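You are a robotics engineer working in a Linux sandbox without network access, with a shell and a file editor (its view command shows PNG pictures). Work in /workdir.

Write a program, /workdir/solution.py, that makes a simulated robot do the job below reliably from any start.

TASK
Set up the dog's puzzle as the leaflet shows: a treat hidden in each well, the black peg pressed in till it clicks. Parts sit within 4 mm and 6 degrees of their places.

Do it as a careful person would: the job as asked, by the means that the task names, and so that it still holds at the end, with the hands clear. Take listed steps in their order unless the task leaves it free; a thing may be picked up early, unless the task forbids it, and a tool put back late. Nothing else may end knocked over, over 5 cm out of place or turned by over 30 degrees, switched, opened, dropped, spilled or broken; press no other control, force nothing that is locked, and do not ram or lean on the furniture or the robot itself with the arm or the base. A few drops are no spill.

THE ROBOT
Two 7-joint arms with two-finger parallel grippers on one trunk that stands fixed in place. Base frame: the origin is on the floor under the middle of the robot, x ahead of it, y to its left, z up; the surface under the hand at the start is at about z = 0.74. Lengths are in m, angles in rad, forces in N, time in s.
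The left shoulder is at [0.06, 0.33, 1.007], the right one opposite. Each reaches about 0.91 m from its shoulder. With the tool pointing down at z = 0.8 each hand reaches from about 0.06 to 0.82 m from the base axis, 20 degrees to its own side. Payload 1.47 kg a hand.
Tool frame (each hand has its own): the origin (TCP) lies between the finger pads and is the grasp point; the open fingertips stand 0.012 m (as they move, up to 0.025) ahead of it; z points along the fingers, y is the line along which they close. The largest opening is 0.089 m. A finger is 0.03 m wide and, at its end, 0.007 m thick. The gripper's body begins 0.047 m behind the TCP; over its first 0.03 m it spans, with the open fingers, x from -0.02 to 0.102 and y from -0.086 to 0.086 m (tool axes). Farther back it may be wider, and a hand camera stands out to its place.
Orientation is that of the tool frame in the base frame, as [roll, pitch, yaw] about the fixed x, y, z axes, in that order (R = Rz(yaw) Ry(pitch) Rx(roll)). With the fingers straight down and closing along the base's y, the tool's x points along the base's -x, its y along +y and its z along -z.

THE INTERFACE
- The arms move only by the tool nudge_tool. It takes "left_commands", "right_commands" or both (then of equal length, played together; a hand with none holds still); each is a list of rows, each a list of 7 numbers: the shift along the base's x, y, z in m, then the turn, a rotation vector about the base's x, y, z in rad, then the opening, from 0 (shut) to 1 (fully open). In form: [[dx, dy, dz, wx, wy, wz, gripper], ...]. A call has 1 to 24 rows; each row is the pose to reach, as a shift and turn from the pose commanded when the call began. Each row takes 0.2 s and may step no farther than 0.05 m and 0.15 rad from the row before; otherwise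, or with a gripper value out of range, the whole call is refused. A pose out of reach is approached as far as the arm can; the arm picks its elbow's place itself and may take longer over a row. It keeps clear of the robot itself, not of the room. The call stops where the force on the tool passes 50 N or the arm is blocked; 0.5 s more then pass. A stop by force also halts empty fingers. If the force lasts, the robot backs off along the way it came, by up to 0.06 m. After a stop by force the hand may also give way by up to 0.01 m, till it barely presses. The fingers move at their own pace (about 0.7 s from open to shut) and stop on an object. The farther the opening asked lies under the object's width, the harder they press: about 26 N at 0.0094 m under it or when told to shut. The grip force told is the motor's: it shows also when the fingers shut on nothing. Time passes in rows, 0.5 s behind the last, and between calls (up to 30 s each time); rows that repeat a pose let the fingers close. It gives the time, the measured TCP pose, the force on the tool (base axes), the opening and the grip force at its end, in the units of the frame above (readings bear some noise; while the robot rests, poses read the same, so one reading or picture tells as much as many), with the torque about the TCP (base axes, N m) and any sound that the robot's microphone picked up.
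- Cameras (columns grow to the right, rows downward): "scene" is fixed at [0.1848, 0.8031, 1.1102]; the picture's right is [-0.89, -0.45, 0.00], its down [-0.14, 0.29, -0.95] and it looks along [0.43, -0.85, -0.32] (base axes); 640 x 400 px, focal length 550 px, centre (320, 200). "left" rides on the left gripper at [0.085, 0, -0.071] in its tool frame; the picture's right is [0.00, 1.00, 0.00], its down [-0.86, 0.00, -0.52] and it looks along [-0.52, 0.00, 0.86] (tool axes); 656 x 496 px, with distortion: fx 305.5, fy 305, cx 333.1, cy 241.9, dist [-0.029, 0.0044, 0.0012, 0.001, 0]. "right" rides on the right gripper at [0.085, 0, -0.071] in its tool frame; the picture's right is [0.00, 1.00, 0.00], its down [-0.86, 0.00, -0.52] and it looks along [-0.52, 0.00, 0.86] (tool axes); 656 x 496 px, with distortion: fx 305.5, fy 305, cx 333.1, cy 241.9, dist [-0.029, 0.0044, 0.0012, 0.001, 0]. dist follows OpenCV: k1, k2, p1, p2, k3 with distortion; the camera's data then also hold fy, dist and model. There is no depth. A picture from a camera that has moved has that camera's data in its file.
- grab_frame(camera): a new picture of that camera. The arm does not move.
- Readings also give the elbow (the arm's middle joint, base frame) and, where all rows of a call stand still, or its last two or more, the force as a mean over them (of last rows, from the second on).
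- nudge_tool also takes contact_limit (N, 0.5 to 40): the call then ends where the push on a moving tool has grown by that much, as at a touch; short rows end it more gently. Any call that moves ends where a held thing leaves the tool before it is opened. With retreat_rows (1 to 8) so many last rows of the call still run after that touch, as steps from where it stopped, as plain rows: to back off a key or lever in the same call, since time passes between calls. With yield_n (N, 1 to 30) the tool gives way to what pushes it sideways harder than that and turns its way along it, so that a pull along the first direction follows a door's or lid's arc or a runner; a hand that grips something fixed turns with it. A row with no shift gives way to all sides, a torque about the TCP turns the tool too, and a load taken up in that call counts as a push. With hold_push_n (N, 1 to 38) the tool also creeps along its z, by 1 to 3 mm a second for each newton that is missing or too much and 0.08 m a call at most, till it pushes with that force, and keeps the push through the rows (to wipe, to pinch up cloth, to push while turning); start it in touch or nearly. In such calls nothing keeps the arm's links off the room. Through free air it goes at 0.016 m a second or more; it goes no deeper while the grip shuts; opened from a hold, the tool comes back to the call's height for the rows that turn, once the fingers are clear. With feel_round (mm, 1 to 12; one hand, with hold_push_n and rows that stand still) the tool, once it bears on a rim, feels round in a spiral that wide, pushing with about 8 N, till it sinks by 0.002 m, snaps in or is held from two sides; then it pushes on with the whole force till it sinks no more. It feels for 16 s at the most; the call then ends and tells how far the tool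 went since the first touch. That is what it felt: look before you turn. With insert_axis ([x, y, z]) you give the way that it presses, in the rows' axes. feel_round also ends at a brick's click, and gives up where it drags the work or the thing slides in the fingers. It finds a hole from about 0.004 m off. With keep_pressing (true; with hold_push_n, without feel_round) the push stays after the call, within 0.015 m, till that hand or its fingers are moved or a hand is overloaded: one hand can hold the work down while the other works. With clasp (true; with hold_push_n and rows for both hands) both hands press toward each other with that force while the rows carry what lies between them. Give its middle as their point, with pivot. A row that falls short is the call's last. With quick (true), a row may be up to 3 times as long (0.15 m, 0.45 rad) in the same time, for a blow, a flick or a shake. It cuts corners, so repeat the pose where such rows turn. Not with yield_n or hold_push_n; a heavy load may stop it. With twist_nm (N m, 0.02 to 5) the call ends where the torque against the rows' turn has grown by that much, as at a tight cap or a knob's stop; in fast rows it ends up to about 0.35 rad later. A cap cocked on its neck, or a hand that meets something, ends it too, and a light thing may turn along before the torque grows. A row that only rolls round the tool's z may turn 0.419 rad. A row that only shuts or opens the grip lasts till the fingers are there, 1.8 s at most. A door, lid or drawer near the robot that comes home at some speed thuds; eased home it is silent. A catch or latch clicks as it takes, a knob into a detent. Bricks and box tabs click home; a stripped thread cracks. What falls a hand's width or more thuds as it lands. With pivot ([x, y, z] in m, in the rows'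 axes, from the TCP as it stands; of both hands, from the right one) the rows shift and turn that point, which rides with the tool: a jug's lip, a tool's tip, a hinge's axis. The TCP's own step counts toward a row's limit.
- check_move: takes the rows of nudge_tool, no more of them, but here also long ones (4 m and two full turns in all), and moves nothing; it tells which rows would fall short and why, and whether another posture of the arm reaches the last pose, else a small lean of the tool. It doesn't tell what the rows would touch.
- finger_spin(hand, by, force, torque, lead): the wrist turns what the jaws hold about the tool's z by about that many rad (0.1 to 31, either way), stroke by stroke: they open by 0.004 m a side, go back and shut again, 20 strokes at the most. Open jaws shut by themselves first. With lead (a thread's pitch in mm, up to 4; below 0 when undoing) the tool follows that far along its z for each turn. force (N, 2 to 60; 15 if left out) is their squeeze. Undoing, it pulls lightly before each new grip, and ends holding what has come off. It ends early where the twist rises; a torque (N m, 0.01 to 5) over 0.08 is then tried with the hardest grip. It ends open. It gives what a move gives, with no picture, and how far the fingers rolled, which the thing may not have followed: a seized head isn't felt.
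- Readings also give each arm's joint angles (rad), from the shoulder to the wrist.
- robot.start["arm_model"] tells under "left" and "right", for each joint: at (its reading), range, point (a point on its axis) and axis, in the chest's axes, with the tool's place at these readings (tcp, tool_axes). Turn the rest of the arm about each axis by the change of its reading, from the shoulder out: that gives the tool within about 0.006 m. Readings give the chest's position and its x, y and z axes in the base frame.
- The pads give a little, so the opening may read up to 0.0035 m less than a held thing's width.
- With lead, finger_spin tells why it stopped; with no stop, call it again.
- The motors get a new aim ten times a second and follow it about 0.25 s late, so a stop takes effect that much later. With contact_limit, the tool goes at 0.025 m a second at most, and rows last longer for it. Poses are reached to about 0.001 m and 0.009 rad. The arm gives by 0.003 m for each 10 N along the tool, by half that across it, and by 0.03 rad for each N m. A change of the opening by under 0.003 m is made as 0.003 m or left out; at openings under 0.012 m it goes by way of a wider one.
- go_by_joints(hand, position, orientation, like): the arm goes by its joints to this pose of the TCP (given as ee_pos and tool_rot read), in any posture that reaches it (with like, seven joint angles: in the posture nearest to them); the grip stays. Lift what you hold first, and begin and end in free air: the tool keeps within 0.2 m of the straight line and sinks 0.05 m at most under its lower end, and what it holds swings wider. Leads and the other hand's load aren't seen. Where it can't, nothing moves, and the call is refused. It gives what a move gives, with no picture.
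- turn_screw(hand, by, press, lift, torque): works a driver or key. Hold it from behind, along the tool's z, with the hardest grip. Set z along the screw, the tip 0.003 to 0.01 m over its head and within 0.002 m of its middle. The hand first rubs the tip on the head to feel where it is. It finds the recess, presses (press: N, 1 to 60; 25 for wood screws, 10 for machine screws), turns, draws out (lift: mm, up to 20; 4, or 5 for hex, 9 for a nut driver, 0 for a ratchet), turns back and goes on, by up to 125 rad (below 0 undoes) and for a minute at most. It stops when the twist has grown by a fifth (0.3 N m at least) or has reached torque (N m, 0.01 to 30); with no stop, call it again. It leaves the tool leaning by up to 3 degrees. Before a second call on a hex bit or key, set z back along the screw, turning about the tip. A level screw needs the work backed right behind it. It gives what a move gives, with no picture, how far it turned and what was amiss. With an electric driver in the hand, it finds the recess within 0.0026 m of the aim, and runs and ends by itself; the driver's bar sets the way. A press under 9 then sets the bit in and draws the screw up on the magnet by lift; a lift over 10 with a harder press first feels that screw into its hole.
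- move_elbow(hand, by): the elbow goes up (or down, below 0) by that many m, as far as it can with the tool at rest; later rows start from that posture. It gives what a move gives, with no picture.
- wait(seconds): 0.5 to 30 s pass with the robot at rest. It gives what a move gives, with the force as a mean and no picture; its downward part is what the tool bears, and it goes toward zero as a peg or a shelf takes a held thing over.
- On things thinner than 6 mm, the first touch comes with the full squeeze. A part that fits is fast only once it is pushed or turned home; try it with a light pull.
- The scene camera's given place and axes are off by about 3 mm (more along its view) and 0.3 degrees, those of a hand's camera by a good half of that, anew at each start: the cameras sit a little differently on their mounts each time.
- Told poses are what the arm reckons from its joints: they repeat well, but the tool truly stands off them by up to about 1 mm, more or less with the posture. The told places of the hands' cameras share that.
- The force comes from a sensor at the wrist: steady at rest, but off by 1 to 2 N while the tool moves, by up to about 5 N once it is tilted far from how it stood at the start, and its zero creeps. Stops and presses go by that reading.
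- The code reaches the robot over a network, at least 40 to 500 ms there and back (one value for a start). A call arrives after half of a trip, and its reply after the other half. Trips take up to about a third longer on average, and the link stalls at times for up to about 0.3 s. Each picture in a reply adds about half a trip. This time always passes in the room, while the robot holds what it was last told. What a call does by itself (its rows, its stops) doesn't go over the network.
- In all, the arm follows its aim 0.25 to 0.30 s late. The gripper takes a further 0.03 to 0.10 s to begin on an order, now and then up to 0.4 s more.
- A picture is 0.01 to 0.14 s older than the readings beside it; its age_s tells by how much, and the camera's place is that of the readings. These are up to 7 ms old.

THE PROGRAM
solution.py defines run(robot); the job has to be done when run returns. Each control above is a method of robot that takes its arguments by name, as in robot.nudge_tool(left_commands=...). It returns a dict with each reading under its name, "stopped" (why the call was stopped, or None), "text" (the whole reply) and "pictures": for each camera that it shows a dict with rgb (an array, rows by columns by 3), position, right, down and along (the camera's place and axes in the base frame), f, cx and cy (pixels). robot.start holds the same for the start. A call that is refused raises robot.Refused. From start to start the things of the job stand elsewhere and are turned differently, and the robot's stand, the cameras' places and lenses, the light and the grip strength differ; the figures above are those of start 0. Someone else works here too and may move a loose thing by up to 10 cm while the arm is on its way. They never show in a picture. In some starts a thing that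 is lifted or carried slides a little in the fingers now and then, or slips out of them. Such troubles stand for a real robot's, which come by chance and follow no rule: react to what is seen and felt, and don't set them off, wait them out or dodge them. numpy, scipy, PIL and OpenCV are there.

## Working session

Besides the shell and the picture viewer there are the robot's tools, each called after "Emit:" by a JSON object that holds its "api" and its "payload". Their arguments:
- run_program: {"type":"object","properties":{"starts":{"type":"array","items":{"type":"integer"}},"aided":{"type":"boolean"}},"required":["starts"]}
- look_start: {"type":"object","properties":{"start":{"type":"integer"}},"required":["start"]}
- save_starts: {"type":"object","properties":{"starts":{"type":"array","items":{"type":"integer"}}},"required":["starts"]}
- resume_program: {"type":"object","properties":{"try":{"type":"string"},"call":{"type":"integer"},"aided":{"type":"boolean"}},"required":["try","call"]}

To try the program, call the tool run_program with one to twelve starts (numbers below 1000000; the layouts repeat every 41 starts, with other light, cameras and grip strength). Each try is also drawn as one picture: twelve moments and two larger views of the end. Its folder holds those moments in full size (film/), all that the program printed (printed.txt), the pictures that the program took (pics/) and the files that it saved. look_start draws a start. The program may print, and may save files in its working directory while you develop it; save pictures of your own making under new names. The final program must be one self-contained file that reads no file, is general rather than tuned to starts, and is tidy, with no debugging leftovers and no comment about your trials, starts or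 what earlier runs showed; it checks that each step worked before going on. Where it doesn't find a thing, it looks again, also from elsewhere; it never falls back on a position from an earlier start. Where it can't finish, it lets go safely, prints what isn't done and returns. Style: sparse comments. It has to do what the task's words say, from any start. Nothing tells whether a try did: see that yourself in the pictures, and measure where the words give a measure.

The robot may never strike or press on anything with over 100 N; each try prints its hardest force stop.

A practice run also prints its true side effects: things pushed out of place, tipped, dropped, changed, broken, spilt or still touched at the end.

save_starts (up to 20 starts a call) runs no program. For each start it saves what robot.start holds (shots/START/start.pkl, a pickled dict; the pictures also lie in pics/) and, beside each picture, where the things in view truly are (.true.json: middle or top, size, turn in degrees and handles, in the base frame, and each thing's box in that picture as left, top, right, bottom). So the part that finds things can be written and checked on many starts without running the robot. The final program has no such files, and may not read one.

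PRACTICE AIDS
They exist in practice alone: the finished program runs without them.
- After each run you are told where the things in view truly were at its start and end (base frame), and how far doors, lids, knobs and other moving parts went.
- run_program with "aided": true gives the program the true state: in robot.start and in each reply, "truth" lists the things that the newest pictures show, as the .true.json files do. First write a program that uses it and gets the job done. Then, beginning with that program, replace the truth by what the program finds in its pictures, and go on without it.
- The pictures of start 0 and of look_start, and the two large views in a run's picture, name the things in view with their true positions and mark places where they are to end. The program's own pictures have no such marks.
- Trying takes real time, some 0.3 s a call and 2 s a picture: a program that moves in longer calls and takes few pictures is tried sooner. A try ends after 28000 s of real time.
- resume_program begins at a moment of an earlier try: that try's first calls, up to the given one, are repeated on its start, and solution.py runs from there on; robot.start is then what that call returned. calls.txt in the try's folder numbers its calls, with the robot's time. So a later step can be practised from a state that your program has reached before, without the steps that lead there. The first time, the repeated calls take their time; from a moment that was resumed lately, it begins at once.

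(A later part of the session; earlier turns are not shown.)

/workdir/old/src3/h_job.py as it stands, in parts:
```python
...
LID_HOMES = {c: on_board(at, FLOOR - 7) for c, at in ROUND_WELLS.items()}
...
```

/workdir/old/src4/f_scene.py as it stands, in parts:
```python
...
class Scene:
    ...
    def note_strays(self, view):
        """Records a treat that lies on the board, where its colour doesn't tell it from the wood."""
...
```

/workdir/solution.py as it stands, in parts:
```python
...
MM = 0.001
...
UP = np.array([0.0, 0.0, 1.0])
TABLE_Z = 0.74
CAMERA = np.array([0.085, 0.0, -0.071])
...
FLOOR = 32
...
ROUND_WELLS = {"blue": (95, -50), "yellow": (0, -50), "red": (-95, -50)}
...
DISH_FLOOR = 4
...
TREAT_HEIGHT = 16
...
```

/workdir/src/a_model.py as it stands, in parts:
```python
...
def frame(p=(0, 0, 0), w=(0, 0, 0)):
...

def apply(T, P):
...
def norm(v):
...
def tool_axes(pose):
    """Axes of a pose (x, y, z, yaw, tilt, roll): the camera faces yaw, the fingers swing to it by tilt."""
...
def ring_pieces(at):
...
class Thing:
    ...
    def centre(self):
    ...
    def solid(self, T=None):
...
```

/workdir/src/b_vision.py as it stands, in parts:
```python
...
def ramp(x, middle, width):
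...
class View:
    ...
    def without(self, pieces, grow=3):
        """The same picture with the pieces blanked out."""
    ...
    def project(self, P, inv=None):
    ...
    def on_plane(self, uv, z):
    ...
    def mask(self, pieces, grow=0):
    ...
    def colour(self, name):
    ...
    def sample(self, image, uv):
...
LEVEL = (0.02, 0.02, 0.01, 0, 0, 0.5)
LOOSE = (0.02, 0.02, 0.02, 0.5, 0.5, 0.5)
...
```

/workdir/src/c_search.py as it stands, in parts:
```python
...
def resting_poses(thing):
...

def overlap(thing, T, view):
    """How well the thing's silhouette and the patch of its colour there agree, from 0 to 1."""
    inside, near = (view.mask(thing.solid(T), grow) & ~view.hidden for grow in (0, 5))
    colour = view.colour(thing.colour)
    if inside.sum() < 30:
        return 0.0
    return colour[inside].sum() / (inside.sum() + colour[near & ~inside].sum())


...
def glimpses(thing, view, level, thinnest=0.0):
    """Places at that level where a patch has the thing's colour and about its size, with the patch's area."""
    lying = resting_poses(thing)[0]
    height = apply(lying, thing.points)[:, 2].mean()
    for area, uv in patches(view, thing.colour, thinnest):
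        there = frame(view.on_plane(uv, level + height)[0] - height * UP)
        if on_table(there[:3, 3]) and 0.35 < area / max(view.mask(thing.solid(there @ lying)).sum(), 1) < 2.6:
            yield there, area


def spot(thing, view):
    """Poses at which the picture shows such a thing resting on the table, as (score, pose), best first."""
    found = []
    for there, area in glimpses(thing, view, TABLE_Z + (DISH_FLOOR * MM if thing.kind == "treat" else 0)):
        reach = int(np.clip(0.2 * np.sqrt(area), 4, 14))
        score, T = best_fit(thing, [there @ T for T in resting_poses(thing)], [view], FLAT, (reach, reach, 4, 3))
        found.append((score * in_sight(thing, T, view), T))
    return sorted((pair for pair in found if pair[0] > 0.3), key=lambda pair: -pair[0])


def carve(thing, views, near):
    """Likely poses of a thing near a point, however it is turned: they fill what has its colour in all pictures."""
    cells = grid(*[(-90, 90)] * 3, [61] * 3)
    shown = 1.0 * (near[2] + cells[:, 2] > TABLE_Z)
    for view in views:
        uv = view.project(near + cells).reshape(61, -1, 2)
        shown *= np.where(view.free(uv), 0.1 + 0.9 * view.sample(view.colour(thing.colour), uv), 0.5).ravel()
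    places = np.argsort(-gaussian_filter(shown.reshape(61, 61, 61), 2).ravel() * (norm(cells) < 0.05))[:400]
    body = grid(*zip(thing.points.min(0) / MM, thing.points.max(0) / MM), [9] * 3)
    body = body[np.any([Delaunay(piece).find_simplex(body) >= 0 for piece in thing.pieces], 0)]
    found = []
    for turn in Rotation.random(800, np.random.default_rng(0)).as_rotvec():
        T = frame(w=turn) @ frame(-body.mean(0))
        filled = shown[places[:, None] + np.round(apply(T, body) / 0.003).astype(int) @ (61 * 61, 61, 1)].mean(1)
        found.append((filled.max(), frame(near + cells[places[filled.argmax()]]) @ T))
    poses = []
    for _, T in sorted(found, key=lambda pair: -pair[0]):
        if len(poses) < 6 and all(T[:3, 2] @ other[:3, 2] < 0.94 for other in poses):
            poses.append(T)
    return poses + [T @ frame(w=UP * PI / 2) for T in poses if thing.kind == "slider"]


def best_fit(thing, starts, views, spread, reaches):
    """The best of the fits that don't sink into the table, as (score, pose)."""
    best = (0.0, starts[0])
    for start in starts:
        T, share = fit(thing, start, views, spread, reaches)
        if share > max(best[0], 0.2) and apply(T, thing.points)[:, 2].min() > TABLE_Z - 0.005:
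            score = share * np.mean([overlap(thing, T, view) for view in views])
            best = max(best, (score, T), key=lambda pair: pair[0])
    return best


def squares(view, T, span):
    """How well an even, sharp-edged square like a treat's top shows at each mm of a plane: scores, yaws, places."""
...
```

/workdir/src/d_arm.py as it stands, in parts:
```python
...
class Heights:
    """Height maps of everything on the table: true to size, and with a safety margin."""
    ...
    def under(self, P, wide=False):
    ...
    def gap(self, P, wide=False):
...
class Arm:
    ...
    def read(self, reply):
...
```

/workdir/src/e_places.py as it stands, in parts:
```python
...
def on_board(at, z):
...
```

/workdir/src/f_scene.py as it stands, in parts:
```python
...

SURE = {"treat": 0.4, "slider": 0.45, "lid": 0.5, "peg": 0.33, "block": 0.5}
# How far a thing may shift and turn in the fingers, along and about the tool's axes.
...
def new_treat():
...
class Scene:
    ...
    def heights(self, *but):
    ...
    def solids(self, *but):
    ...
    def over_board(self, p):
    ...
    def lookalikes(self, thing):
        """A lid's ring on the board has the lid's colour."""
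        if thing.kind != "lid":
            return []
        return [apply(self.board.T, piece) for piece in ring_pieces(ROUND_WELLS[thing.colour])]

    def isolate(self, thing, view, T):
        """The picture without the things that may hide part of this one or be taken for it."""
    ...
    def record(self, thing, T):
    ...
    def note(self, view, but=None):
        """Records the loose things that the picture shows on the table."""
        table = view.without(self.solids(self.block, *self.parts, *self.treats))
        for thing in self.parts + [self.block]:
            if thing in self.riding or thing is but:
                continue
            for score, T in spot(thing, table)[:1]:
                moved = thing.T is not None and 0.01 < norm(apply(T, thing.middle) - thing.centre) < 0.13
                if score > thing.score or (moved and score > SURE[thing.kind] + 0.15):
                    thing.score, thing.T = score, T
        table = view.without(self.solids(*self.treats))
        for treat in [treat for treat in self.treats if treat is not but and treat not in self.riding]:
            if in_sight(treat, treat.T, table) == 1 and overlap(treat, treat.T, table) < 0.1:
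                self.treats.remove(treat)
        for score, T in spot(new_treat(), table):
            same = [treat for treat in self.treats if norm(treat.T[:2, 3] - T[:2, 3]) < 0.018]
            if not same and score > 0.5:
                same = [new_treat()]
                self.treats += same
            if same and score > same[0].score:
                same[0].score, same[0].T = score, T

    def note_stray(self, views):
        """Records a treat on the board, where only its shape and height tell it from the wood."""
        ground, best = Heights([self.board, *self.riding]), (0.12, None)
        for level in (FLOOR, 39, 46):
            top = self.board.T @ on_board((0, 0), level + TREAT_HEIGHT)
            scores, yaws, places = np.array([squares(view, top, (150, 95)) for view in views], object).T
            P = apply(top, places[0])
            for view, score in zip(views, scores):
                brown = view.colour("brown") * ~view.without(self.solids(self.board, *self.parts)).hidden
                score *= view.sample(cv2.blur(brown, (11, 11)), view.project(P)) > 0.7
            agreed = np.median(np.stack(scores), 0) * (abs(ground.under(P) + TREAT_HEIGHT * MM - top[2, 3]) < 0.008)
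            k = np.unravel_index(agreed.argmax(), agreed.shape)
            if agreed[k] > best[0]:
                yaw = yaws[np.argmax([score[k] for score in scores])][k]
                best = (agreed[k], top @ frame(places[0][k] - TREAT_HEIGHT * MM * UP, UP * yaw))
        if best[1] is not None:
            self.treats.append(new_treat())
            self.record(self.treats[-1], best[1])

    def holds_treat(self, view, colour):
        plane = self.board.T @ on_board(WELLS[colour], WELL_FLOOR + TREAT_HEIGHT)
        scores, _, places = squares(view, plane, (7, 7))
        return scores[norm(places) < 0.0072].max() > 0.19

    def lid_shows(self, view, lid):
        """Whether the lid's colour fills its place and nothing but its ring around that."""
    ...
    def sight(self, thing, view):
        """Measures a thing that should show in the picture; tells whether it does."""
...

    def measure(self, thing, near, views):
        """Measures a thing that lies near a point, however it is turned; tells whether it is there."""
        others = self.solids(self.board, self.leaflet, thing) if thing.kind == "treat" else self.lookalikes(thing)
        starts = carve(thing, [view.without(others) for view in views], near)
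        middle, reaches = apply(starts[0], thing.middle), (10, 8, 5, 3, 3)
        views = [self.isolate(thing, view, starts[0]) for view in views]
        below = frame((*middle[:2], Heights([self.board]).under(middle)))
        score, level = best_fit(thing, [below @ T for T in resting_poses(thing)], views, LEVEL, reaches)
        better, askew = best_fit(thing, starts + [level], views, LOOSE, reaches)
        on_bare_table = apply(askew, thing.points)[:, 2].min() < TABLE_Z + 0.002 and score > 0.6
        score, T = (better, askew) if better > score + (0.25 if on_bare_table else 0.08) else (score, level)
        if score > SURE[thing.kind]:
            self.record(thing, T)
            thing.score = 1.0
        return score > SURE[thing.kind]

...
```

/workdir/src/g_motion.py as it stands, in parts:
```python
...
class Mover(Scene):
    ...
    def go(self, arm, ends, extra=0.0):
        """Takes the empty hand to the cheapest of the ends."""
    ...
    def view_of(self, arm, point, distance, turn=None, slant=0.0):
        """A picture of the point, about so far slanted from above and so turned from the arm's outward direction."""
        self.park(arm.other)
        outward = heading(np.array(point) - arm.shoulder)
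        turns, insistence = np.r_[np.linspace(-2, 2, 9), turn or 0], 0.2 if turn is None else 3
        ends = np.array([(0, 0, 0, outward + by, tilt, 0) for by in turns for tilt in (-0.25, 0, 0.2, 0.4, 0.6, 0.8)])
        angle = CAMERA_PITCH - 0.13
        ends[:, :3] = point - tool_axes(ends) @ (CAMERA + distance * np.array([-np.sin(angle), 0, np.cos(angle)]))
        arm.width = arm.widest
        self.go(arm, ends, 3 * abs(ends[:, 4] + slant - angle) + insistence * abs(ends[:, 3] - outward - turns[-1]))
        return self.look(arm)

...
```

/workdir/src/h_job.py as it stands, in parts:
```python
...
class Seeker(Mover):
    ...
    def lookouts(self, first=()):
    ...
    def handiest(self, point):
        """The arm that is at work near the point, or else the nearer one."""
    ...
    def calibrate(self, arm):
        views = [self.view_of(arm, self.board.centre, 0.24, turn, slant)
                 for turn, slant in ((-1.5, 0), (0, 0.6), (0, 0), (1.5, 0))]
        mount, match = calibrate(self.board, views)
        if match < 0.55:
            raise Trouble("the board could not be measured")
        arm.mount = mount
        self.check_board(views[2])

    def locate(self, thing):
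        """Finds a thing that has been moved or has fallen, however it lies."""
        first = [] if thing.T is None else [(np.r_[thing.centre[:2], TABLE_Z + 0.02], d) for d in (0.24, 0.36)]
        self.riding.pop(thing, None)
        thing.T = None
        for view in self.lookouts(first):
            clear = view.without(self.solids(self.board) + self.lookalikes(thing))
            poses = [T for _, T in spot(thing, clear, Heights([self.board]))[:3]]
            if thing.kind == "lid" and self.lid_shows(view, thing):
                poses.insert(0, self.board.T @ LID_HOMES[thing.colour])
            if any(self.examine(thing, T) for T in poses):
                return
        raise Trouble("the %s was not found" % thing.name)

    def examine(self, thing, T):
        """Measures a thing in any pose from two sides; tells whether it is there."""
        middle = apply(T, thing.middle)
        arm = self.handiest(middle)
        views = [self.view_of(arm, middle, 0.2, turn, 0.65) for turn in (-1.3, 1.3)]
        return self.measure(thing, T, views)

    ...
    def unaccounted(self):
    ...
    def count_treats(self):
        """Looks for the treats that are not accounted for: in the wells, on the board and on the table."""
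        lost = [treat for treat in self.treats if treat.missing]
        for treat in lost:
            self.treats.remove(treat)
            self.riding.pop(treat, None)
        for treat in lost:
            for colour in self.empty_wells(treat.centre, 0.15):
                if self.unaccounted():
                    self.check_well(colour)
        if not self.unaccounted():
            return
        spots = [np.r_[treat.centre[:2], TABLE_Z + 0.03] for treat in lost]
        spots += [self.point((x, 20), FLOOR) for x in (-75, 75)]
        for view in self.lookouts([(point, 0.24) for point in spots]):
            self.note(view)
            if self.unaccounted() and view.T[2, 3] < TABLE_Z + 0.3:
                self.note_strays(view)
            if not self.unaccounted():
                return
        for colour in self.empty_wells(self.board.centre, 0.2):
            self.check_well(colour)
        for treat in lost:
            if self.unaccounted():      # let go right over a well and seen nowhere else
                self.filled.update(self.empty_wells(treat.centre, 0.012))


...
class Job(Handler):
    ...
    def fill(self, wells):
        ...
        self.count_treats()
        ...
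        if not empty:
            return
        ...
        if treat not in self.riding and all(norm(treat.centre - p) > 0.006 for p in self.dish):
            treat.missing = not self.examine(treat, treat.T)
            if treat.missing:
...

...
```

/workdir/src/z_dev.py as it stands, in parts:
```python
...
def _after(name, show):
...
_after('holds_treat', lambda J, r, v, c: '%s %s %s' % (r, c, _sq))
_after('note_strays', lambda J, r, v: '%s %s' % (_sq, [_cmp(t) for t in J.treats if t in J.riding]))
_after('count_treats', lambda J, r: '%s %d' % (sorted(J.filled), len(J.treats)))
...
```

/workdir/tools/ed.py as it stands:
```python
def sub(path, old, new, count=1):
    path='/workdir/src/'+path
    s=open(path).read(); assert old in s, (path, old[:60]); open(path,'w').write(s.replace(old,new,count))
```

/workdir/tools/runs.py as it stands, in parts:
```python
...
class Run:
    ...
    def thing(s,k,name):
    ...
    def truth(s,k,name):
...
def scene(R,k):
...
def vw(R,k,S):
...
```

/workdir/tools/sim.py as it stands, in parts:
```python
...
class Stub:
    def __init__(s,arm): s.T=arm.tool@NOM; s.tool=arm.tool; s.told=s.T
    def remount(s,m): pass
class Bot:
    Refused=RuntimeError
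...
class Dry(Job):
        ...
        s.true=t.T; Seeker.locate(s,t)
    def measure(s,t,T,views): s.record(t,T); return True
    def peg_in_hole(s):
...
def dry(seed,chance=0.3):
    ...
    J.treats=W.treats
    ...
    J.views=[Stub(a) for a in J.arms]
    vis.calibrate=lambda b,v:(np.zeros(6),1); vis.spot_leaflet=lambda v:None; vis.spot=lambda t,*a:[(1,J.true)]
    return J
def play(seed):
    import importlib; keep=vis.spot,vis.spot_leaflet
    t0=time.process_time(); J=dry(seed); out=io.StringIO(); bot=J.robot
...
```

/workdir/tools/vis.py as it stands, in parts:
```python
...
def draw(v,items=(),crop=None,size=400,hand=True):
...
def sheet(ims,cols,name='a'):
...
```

View /workdir/view/a.png

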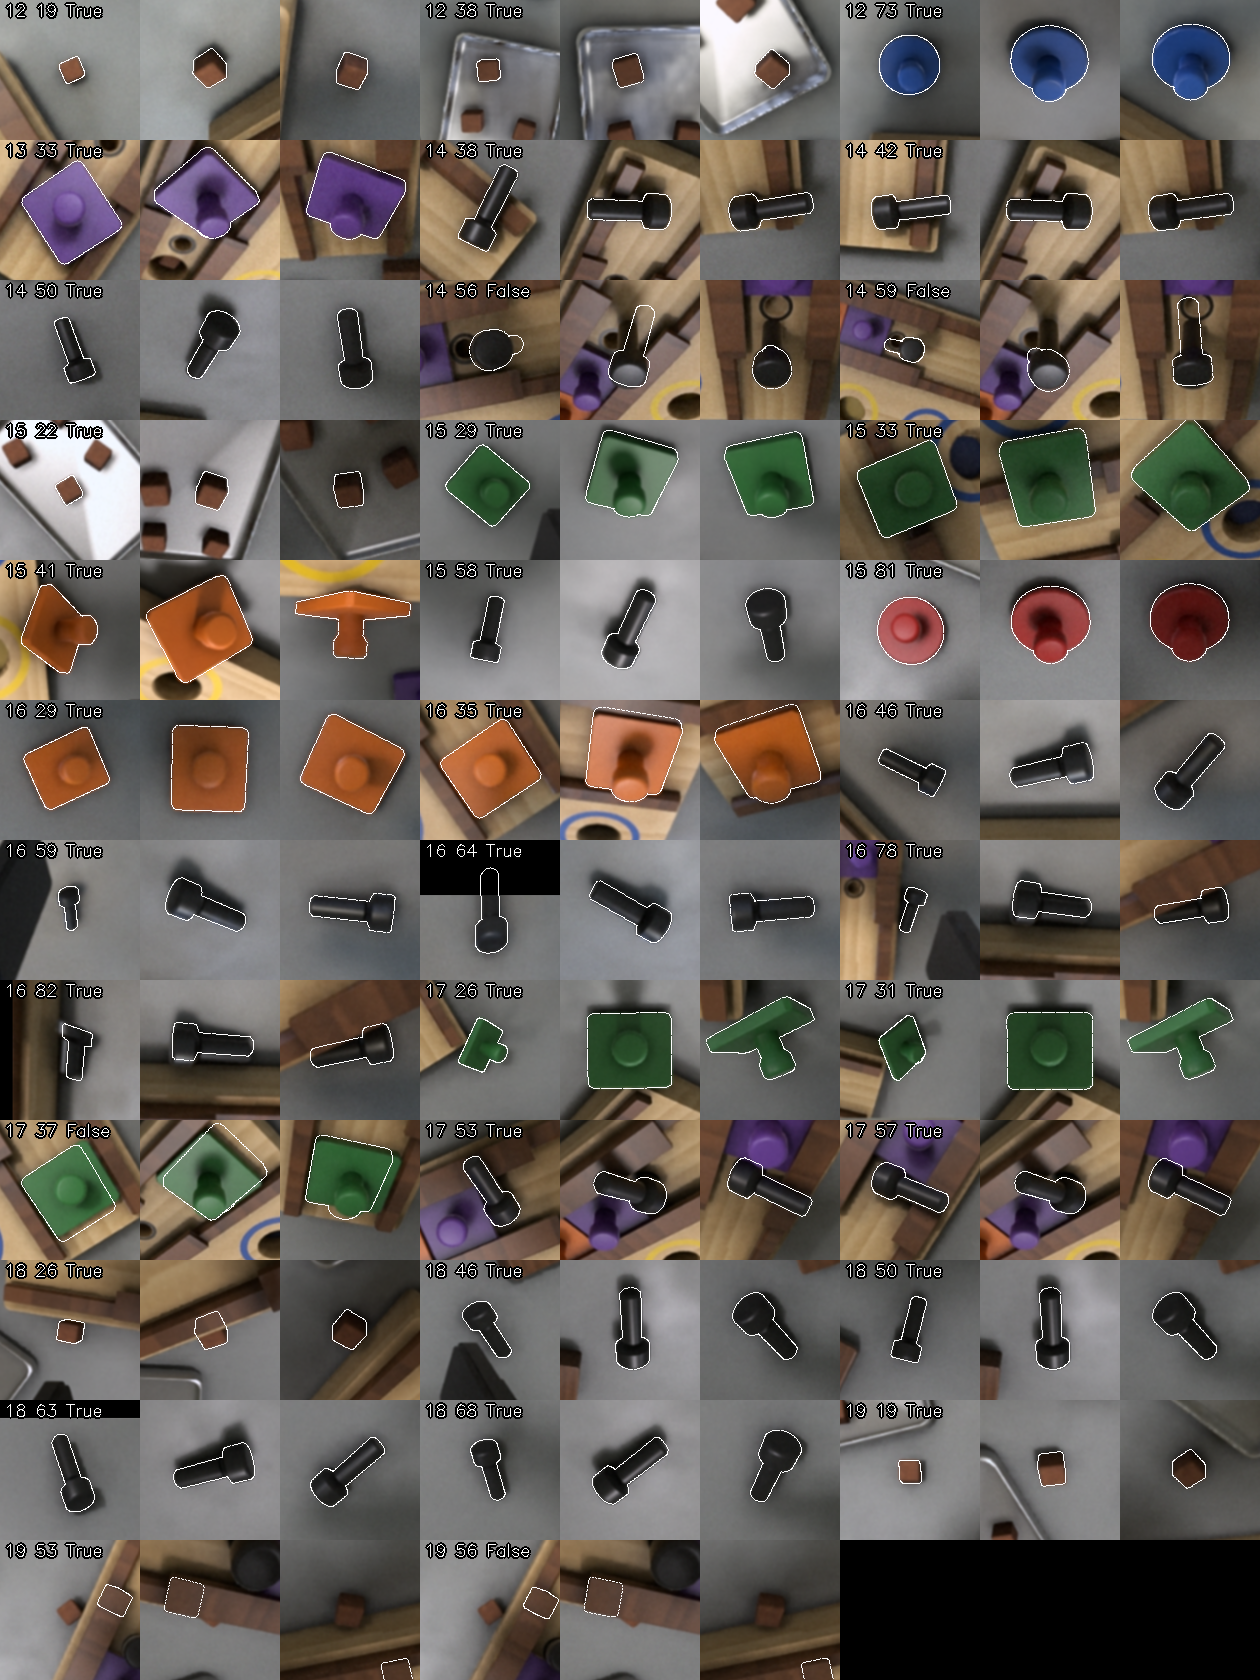

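```bash
cd /workdir; cat > /tmp/v.py <<'EOF'
import sys; sys.path.insert(0,'/workdir/tools')
from runs import *
ims=[]
for run,k in (('015_start14',55),('015_start14',56),('015_start14',37),('015_start17',52),('015_start18',74),('015_start18',75),('015_start16',77),('015_start16',78)):
    R=Run(run); S=scene(R,k); v=vw(R,k,S); c=v.project(np.array(R.truth(k,'peg')[0]['centre']))
    h,s,val=cv2.split(v.hsv); span=int(.035*v.scale)|1; around=cv2.morphologyEx(val,cv2.MORPH_CLOSE,np.ones((span,span)))+.01
    M=np.array([[160/150,0,80-c[0]*160/150],[0,160/150,80-c[1]*160/150]])
    g=lambda m:cv2.cvtColor(cv2.warpAffine((np.clip(m,0,1)*255).astype(np.uint8),M,(160,160)),8)
    col=lambda m:cv2.applyColorMap(g(m),cv2.COLORMAP_JET)
    chroma=s*val/around
    ims.append(np.vstack([draw(v,[],(c,75),160,False),g(v.colour('black')),col(val/around),col(s*val/(val+.1)),col(chroma*2.5),g(ramp(-chroma,-.11,.08))]))
sheet(ims,8)
EOF
python /tmp/v.py
```

```text
(no output)
```

View /workdir/view/a.png

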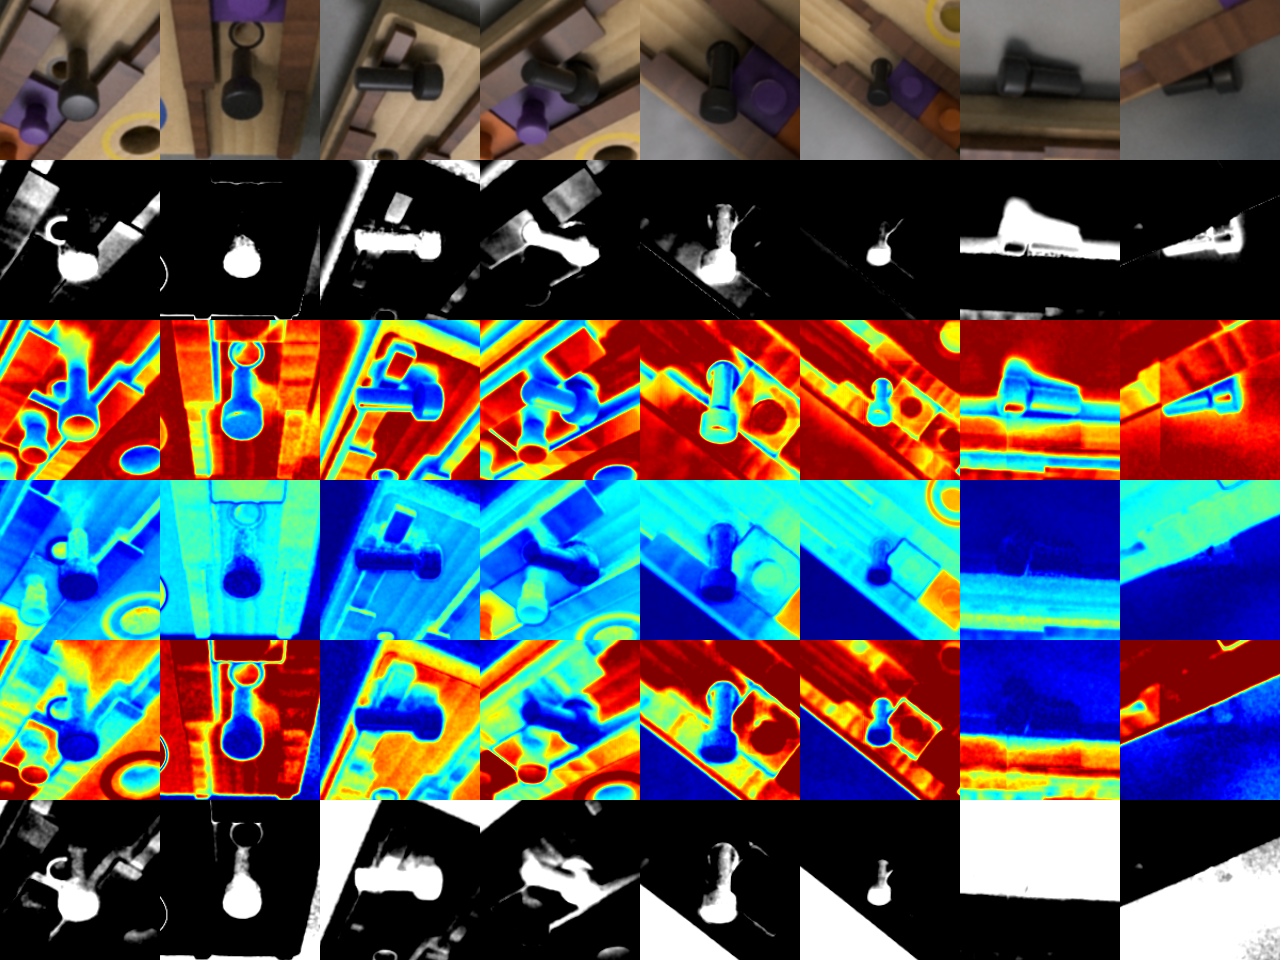

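```bash
cd /workdir; cat > /tmp/e5.py <<'EOF'
import sys,re; sys.path.insert(0,'/workdir/tools')
from ed import sub
f='f_scene.py'
s=open('/workdir/src/'+f).read()
i,j=s.index('    def note_stray'),s.index('    def holds_treat')
s=s[:i]+'''    def note_stray(self, views):
        """Records a treat on the board, where only its shape and height tell it from the wood."""
        ground, best = Heights([self.board, *self.riding]), (0.1, None)
        browns = [cv2.blur(view.colour("brown") * ~view.without(self.solids(self.board, *self.parts)).hidden, (11, 11))
                  for view in views]
        for level in (FLOOR, 39, 46):
            top = self.board.T @ on_board((0, 0), level + TREAT_HEIGHT)
            scores, yaws, (places, *_) = zip(*(squares(view, top, (150, 95)) for view in views))
            P = apply(top, places)
            scores = np.array(scores) * [view.sample(brown, view.project(P)) > 0.7 for view, brown in zip(views, browns)]
            agreed = np.median(scores, 0) * (abs(ground.under(P) + TREAT_HEIGHT * MM - top[2, 3]) < 0.008)
            i, j = np.unravel_index(agreed.argmax(), agreed.shape)
            if agreed[i, j] > best[0]:
                yaw = yaws[scores[:, i, j].argmax()][i, j]
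                best = (agreed[i, j], top @ frame(places[i, j] - TREAT_HEIGHT * MM * UP, UP * yaw))
        if best[1] is not None:
            self.treats.append(new_treat())
            self.record(self.treats[-1], best[1])

'''+s[j:]
i,j=s.index('    def measure'),s.index('        on_bare_table')
s=s[:i]+'''    def measure(self, thing, near, views):
        """Measures a thing that lies near a point, however it is turned; tells whether it is there."""
        starts = carve(thing, [view.without(self.lookalikes(thing)) for view in views], near)
        middle, reaches = apply(starts[0], thing.middle), (16, 12, 8, 5, 3, 3)
        views = [self.isolate(thing, view, starts[0]) for view in views]
        below = frame((*middle[:2], Heights([self.board]).under(middle)))
        score, level = best_fit(thing, [below] + [below @ T for T in resting_poses(thing)], views, LEVEL, reaches)
        better, askew = best_fit(thing, starts + [level], views, LOOSE, reaches[1:])
'''+s[j:]
open('/workdir/src/'+f,'w').write(s)
sub(f,'''        """A lid's ring on the board has the lid's colour."""
        if thing.kind != "lid":
            return []
        return [apply(self.board.T, piece) for piece in ring_pieces(ROUND_WELLS[thing.colour])]''','''        """The pieces of other things that have this one's colour."""
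        if thing.kind == "lid":
            return [apply(self.board.T, piece) for piece in ring_pieces(ROUND_WELLS[thing.colour])]
        return self.solids(thing, self.leaflet, *self.parts) if thing.kind == "treat" else []''')
c='c_search.py'
sub(c,'''    poses = []
    for _, T in sorted(found, key=lambda pair: -pair[0]):
''','''    poses, found = [], [T for _, T in sorted(found, key=lambda pair: -pair[0])[:120]]
    for T in sorted(found, key=lambda T: -overlap(thing, T, views)):
''')
sub(c,'''def overlap(thing, T, view):
    """How well the thing's silhouette and the patch of its colour there agree, from 0 to 1."""
    inside, near = (view.mask(thing.solid(T), grow) & ~view.hidden for grow in (0, 5))
    colour = view.colour(thing.colour)
    if inside.sum() < 30:
        return 0.0
    return colour[inside].sum() / (inside.sum() + colour[near & ~inside].sum())''','''def overlap(thing, T, views):
    """How well the thing's silhouettes and the patches of its colour there agree, from 0 to 1."""
    common = either = 0
    for view in views:
        inside, near = (view.mask(thing.solid(T), grow) & ~view.hidden for grow in (0, 5))
        colour = view.colour(thing.colour)
        common, either = common + colour[inside].sum(), either + inside.sum() + colour[near & ~inside].sum()
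    return common / max(either, 60)''')
sub(c,'''            score = share * np.mean([overlap(thing, T, view) for view in views])
            best = max(best, (score, T), key=lambda pair: pair[0])''','''            best = max(best, (share * overlap(thing, T, views), T), key=lambda pair: pair[0])''')
sub(f,'overlap(treat, treat.T, table)','overlap(treat, treat.T, [table])')
h='h_job.py'
sub(h,'''            poses = [T for _, T in spot(thing, clear, Heights([self.board]))[:3]]
            if thing.kind == "lid" and self.lid_shows(view, thing):
                poses.insert(0, self.board.T @ LID_HOMES[thing.colour])
            if any(self.examine(thing, T) for T in poses):
                return''','''            points = [there[:3, 3] for level in (0, FLOOR) for there, _ in glimpses(thing, clear, level, 0.008)
                      if self.over_board(there[:3, 3]) == bool(level)]
            if thing.kind == "lid" and self.lid_shows(view, thing):
                points.append(self.point(ROUND_WELLS[thing.colour], FLOOR))
            for point in sorted(points, key=lambda p: norm(p - view.T[:3, 3]))[:3]:
                if self.examine(thing, point + 0.012 * UP):
                    return''')
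sub(h,'''    def examine(self, thing, T):
        """Measures a thing in any pose from two sides; tells whether it is there."""
        middle = apply(T, thing.middle)
        arm = self.handiest(middle)
        views = [self.view_of(arm, middle, 0.2, turn, 0.65) for turn in (-1.3, 1.3)]
        return self.measure(thing, T, views)''','''    def examine(self, thing, point):
        """Measures a thing from above and from two sides; tells whether it is there."""
        arm = self.handiest(point)
        views = [self.view_of(arm, point, 0.2, *way) for way in ((-1.3, 0.65), (0, 0), (1.3, 0.65))]
        return self.measure(thing, point, views)''')
sub(h,'self.examine(treat, treat.T)','self.examine(treat, treat.centre)')
sub(c,'''"""Places at that level where a patch''','''"""Places, so many mm over the table, where a patch''')
sub(c,'view.on_plane(uv, level + height)[0] - height * UP','view.on_plane(uv, TABLE_Z + level * MM + height)[0] - height * UP')
sub(c,'glimpses(thing, view, TABLE_Z + (DISH_FLOOR * MM if thing.kind == "treat" else 0))','glimpses(thing, view, DISH_FLOOR if thing.kind == "treat" else 0)')
sub(h,'''        spots = [np.r_[treat.centre[:2], TABLE_Z + 0.03] for treat in lost]
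        spots += [self.point((x, 20), FLOOR) for x in (-75, 75)]
        for view in self.lookouts([(point, 0.24) for point in spots]):
            self.note(view)
            if self.unaccounted() and view.T[2, 3] < TABLE_Z + 0.3:
                self.note_strays(view)
            if not self.unaccounted():
                return
''','''        spots = [np.r_[treat.centre[:2], TABLE_Z + 0.03] for treat in lost]
        spots += [self.point(at, FLOOR) for at in ((-90, -30), (0, 100), (90, -30))]
        views = []
        for view in self.lookouts([(point, 0.24) for point in spots]):
            views.append(view)
            self.note(view)
            if self.unaccounted() and len(views) == len(spots):
                self.note_stray(views[-3:])
            if not self.unaccounted():
                return
''')
g='g_motion.py'
sub(g,'''        ends[:, :3] = point - tool_axes(ends) @ (CAMERA + distance * np.array([-np.sin(angle), 0, np.cos(angle)]))
        arm.width = arm.widest
        self.go(arm, ends, 3 * abs(ends[:, 4] + slant - angle) + insistence * abs(ends[:, 3] - outward - turns[-1]))''','''        sight = tool_axes(ends) @ (-np.sin(angle), 0, np.cos(angle))
        ends[:, :3] = point - distance * sight - tool_axes(ends) @ CAMERA
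        blocked = self.heights().gap(point - np.linspace(0.025, 0.1, 16)[:, None] * sight[:, None]) < 0
        arm.width = arm.widest
        self.go(arm, ends, 3 * abs(ends[:, 4] + slant - angle) + insistence * abs(ends[:, 3] - outward - turns[-1])
                + 3 * blocked * (slant > 0))''')
z='z_dev.py'
sub(z,"_after('note_strays', lambda J, r, v:","_after('note_stray', lambda J, r, v:")
EOF
python /tmp/e5.py; python tools/t24.py "015_*"
```

```text
start12 19 treat True 0.90 0.92 | carve [-0. -0.  2.] lean 103 | err [ 1.1 -0.6 -0.7] lean 0 true 0 cpu 1.4
start12 38 treat True 0.91 0.92 | carve [3. 1. 1.] lean 110 | err [ 1.5 -0.  -0.5] lean 0 true 0 cpu 1.1
start12 73 blue lid True 0.90 0.90 | carve [ 1.  1. -0.] lean 3 | err [ 0.8  0.3 -0.1] lean 0 true 0 cpu 0.9
start13 33 purple slider True 0.65 0.87 | carve [  4. -11. -13.] lean 75 | err [ 0.  -0.5  0.5] lean 9 true 9 cpu 1.2
start14 38 peg True 0.36 0.54 | carve [ 4. -0.  2.] lean 98 | err [ 1.4  0.9 -0.4] lean 101 true 100 cpu 1.1
start14 42 peg True 0.36 0.55 | carve [3. 2. 1.] lean 98 | err [ 1.3  1.  -0.2] lean 102 true 100 cpu 1.1
start14 50 peg True 0.65 0.67 | carve [ 3. -1. -0.] lean 79 | err [ 1.6  0.4 -0.8] lean 83 true 82 cpu 1.1
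start14 56 peg False 0.31 0.31 | carve [ 1. -6.  4.] lean 26 | err [ 1.5  1.9 -0.9] lean 4 true 0 cpu 1.0
start14 59 peg False 0.28 0.28 | carve [-10.  -7.  11.] lean 60 | err [-0.5 -0.3 -1.1] lean 5 true 0 cpu 1.0
start15 22 treat True 0.77 0.82 | carve [0. 1. 2.] lean 12 | err [-0.8  0.5 -0.4] lean 0 true 0 cpu 1.1
start15 29 green slider True 0.87 0.87 | carve [2. 0. 0.] lean 3 | err [ 0.8 -0.3 -0.3] lean 0 true 0 cpu 1.2
start15 33 green slider True 0.81 0.85 | carve [  6.   6. -30.] lean 138 | err [0.5 0.1 0.2] lean 0 true 0 cpu 1.1
start15 41 orange slider True 0.00 0.92 | carve [0. 2. 0.] lean 41 | err [ 0.2 -0.1 -0.2] lean 42 true 43 cpu 1.4
start15 58 peg True 0.67 0.75 | carve [ 2. -4. -2.] lean 84 | err [ 0.2 -1.1 -0.6] lean 83 true 82 cpu 1.2
start15 81 red lid True 0.83 0.84 | carve [-1.  1.  1.] lean 5 | err [-0.4  1.   0.6] lean 0 true 0 cpu 1.3
start16 29 orange slider True 0.94 0.94 | carve [-5.  3.  6.] lean 17 | err [ 0.8 -0.4 -0.1] lean 0 true 0 cpu 1.3
start16 35 orange slider True 0.74 0.74 | carve [  2.   3. -26.] lean 164 | err [ 0.5 -0.3  0.5] lean 0 true 0 cpu 1.5
start16 46 peg True 0.58 0.63 | carve [ 2. -1. -4.] lean 71 | err [ 0.7  0.  -0.2] lean 83 true 82 cpu 1.3
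start16 59 peg True 0.55 0.61 | carve [-0. -2. -4.] lean 81 | err [ 0.7  0.  -0.3] lean 83 true 82 cpu 1.3
start16 64 peg True 0.71 0.72 | carve [ 3. -4. -6.] lean 75 | err [ 1.  -0.5 -0.6] lean 83 true 82 cpu 1.3
start16 78 peg True 0.37 0.32 | carve [ 2. -2. -1.] lean 73 | err [-0.8  0.4 -0.4] lean 83 true 82 cpu 1.3
start16 82 peg True 0.36 0.36 | carve [-2. -5. -4.] lean 79 | err [-0.7 -3.  -4.1] lean 83 true 82 cpu 1.2
start17 26 green slider True 0.24 0.91 | carve [-0. -1. -3.] lean 52 | err [ 0.4  0.4 -0.5] lean 44 true 44 cpu 1.1
start17 31 green slider True 0.22 0.92 | carve [ 1.  2. -1.] lean 52 | err [ 0.4  0.3 -0.5] lean 44 true 44 cpu 1.6
start17 37 green slider True 0.84 0.83 | carve [ -5.   7. -16.] lean 65 | err [ 0.7  0.4 -0.2] lean 0 true 0 cpu 1.3
start17 53 peg True 0.22 0.50 | carve [1. 0. 2.] lean 117 | err [0.7 0.3 0.5] lean 116 true 116 cpu 1.1
start17 57 peg True 0.24 0.54 | carve [1. 1. 1.] lean 112 | err [0.6 0.4 0.2] lean 116 true 116 cpu 1.1
start18 26 treat True 0.83 0.82 | carve [-1. -0.  3.] lean 62 | err [-0.6  0.4 -0.3] lean 0 true 0 cpu 1.2
start18 46 peg True 0.73 0.77 | carve [-1. -2. -1.] lean 87 | err [-0.6 -1.5 -0.5] lean 83 true 82 cpu 1.2
start18 50 peg True 0.68 0.70 | carve [-0. -5.  0.] lean 82 | err [-0.6 -1.4 -0.6] lean 83 true 82 cpu 1.1
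start18 63 peg True 0.68 0.71 | carve [-0. -2. -3.] lean 78 | err [-0.7  0.  -0.4] lean 83 true 82 cpu 1.3
start18 68 peg True 0.74 0.74 | carve [ 3. -4. -4.] lean 75 | err [-0.7 -1.3 -0.5] lean 83 true 82 cpu 1.2
start19 19 treat True 0.91 0.92 | carve [-0. -0.  2.] lean 81 | err [-1.   0.3 -2. ] lean 0 true 0 cpu 1.2
start19 53 treat True 0.88 0.87 | carve [-2.  1.  1.] lean 74 | err [-1.2 -0.3 -1.5] lean 0 true 0 cpu 1.3
start19 56 treat True 0.93 0.93 | carve [-2. -2.  1.] lean 165 | err [-1.1 -0.5 -1.7] lean 0 true 0 cpu 1.0
```

```bash
cd /workdir; cat > /tmp/e6.py <<'EOF'
import sys,re; sys.path.insert(0,'/workdir/tools')
from ed import sub
sub('g_motion.py','''        self.go(arm, ends, 3 * abs(ends[:, 4] + slant - angle) + insistence * abs(ends[:, 3] - outward - turns[-1])
                + 3 * blocked * (slant > 0))''','''        astray = insistence * abs(ends[:, 3] - outward - turns[-1])
        self.go(arm, ends, 3 * abs(ends[:, 4] + slant - angle) + 3 * blocked + astray)''')
sub('h_job.py','self.view_of(arm, self.board.centre, 0.24, turn, slant)','self.view_of(arm, self.point((0, 0), FLOOR), 0.23, turn, slant)')
sub('f_scene.py','"peg": 0.33','"peg": 0.3')
t='../tools/sim.py'
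sub(t,"def measure(s,t,T,views): s.record(t,T); return True","def measure(s,t,p,views): s.record(t,s.true if t.T is None else t.T); return True")
sub(t,"vis.spot=lambda t,*a:[(1,J.true)]","vis.glimpses=lambda t,*a:[(J.true,1)]")
sub(t,"    def remount(s,m): pass","    def remount(s,m): pass\n    def without(s,*a): return s")
EOF
python /tmp/e6.py; sed -i 's/vis\.spot,/vis.glimpses,/g' tools/sim.py; time python tools/sim.py "[0,1,2,4,7,14,18,19,60,61,62,63,75,100]"
```

```text
0 tL1.9 tL1.3 tL0.8 tL1.6 tL1.3 sR0.8 sR0.8 sR0.7 sR1.4 pR6.2 pR4.9 pR4.2 tL1.5 tL0.8 tL0.6 lL0.8 lL0.5 lL0.9 lL2.9 lL2.5 n221 cpu31  
1 tL1.9 tL1.5 tL1.8 tL1.4 sR0.7 sR0.7 sR2.3 pR5.2 tL1.0 tL1.2 tL0.7 tL0.4 lL0.9 lL0.9 lL1.5 n194 cpu18  
2 tL1.7 tL1.2 tL1.5 tL1.2 tL1.7 sR0.9 sR0.6 sR2.1 sR0.9 pR3.9 pR4.1 tL1.1 tL0.4 tL0.9 tL0.4 tL0.9 lL0.6 lL0.8 lL0.5 lL0.8 n215 cpu23  
4 tL1.9 tL1.3 tL1.4 sR1.0 sR0.7 sR1.3 sR0.9 pXX pR6.1 pR4.0 pR4.2 tL1.3 tL0.7 tL0.6 lL1.3 lL0.9 lL5.3 n211 cpu28  
7 tL1.9 tL1.0 tL1.4 sR0.7 sR0.8 sR1.3 sR0.6 pR7.5 pR5.6 pR7.3 pR5.4 pR4.6 tL0.9 tL0.9 tL0.9 lL0.7 lL0.7 lL0.5 lL2.5 lL2.3 n224 cpu38  
14 tL2.6 tL1.7 tL1.5 sR0.5 sR0.6 sR1.9 pXX pR6.2 pR4.5 tL1.9 tL0.7 tL0.8 lL3.5 lL3.2 lL1.2 lL0.4 n207 cpu26  
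18 tL2.0 tL1.5 tL1.7 tL1.3 sR1.4 sR1.4 sR2.1 sR1.2 pR8.5 pR5.3 pR4.7 tL1.0 tL1.1 tL0.3 tL1.1 lL1.3 lL0.6 lL4.3 n209 cpu30  
19 tL1.8 tL1.7 tL1.4 tL0.9 sR1.4 sR1.6 sR1.4 sR1.5 pR5.1 tL0.9 tL1.5 tL0.6 lL1.2 lL4.6 lL0.8 n199 cpu22  
60 tL2.5 tL2.0 tL2.0 tL1.7 tL2.4 sR0.8 sR0.8 sR2.9 pXX pR6.1 pXX pR5.9 pR4.6 tL0.9 tL0.5 tL1.2 tL0.5 tL0.7 tL0.4 lL0.6 lL0.5 lL0.7 lL1.1 lL0.8 n228 cpu42  
61 tL2.0 tL1.9 tL2.4 tL1.5 sR0.7 sR2.9 sR2.7 sR0.7 pXX pR6.2 pR4.9 tL1.0 tL1.1 tL0.5 tL0.8 lL0.6 lL0.9 lL0.7 lL4.4 n217 cpu33  
62 tL2.0 tL1.3 tL1.8 tL2.3 tL1.4 sR0.9 sR0.6 sR1.0 sR0.8 pR5.7 tL1.5 tL0.9 tL0.7 lL0.7 lL2.0 lL0.9 n200 cpu22  
63 tL1.7 tL1.8 tL1.6 tL1.5 sR0.8 sR0.5 sR0.6 sR3.0 sR2.9 pR3.7 tL1.9 tL1.4 tL1.0 tL1.7 tL1.2 lL0.8 lL0.6 lL5.1 n207 cpu21  
75 tL2.0 tL1.5 tL1.5 tL1.0 tL1.9 sR0.6 sR2.9 sR1.3 pR8.3 pR5.0 pR4.2 tL1.6 tL1.1 tL0.9 lL6.8 lL7.4 lL0.8 lL2.1 lL1.5 lL1.3 n222 cpu41  
100 tL1.7 tL0.9 tL0.7 tL1.5 sR0.7 sR0.5 sR1.1 sR1.0 sR0.8 pR6.1 pR5.1 pR4.8 tL1.4 tL0.7 tL0.3 tL0.8 lXX lXX lXX lL6.0 lXX lL6.1 lR0.8 lL6.6 lL7.2 lR0.6 lL2.7 n254 cpu63  ['Trying again: there is no way to bring the blue lid']
real	3m56.975s
user	7m16.916s
sys	0m3.474s
```

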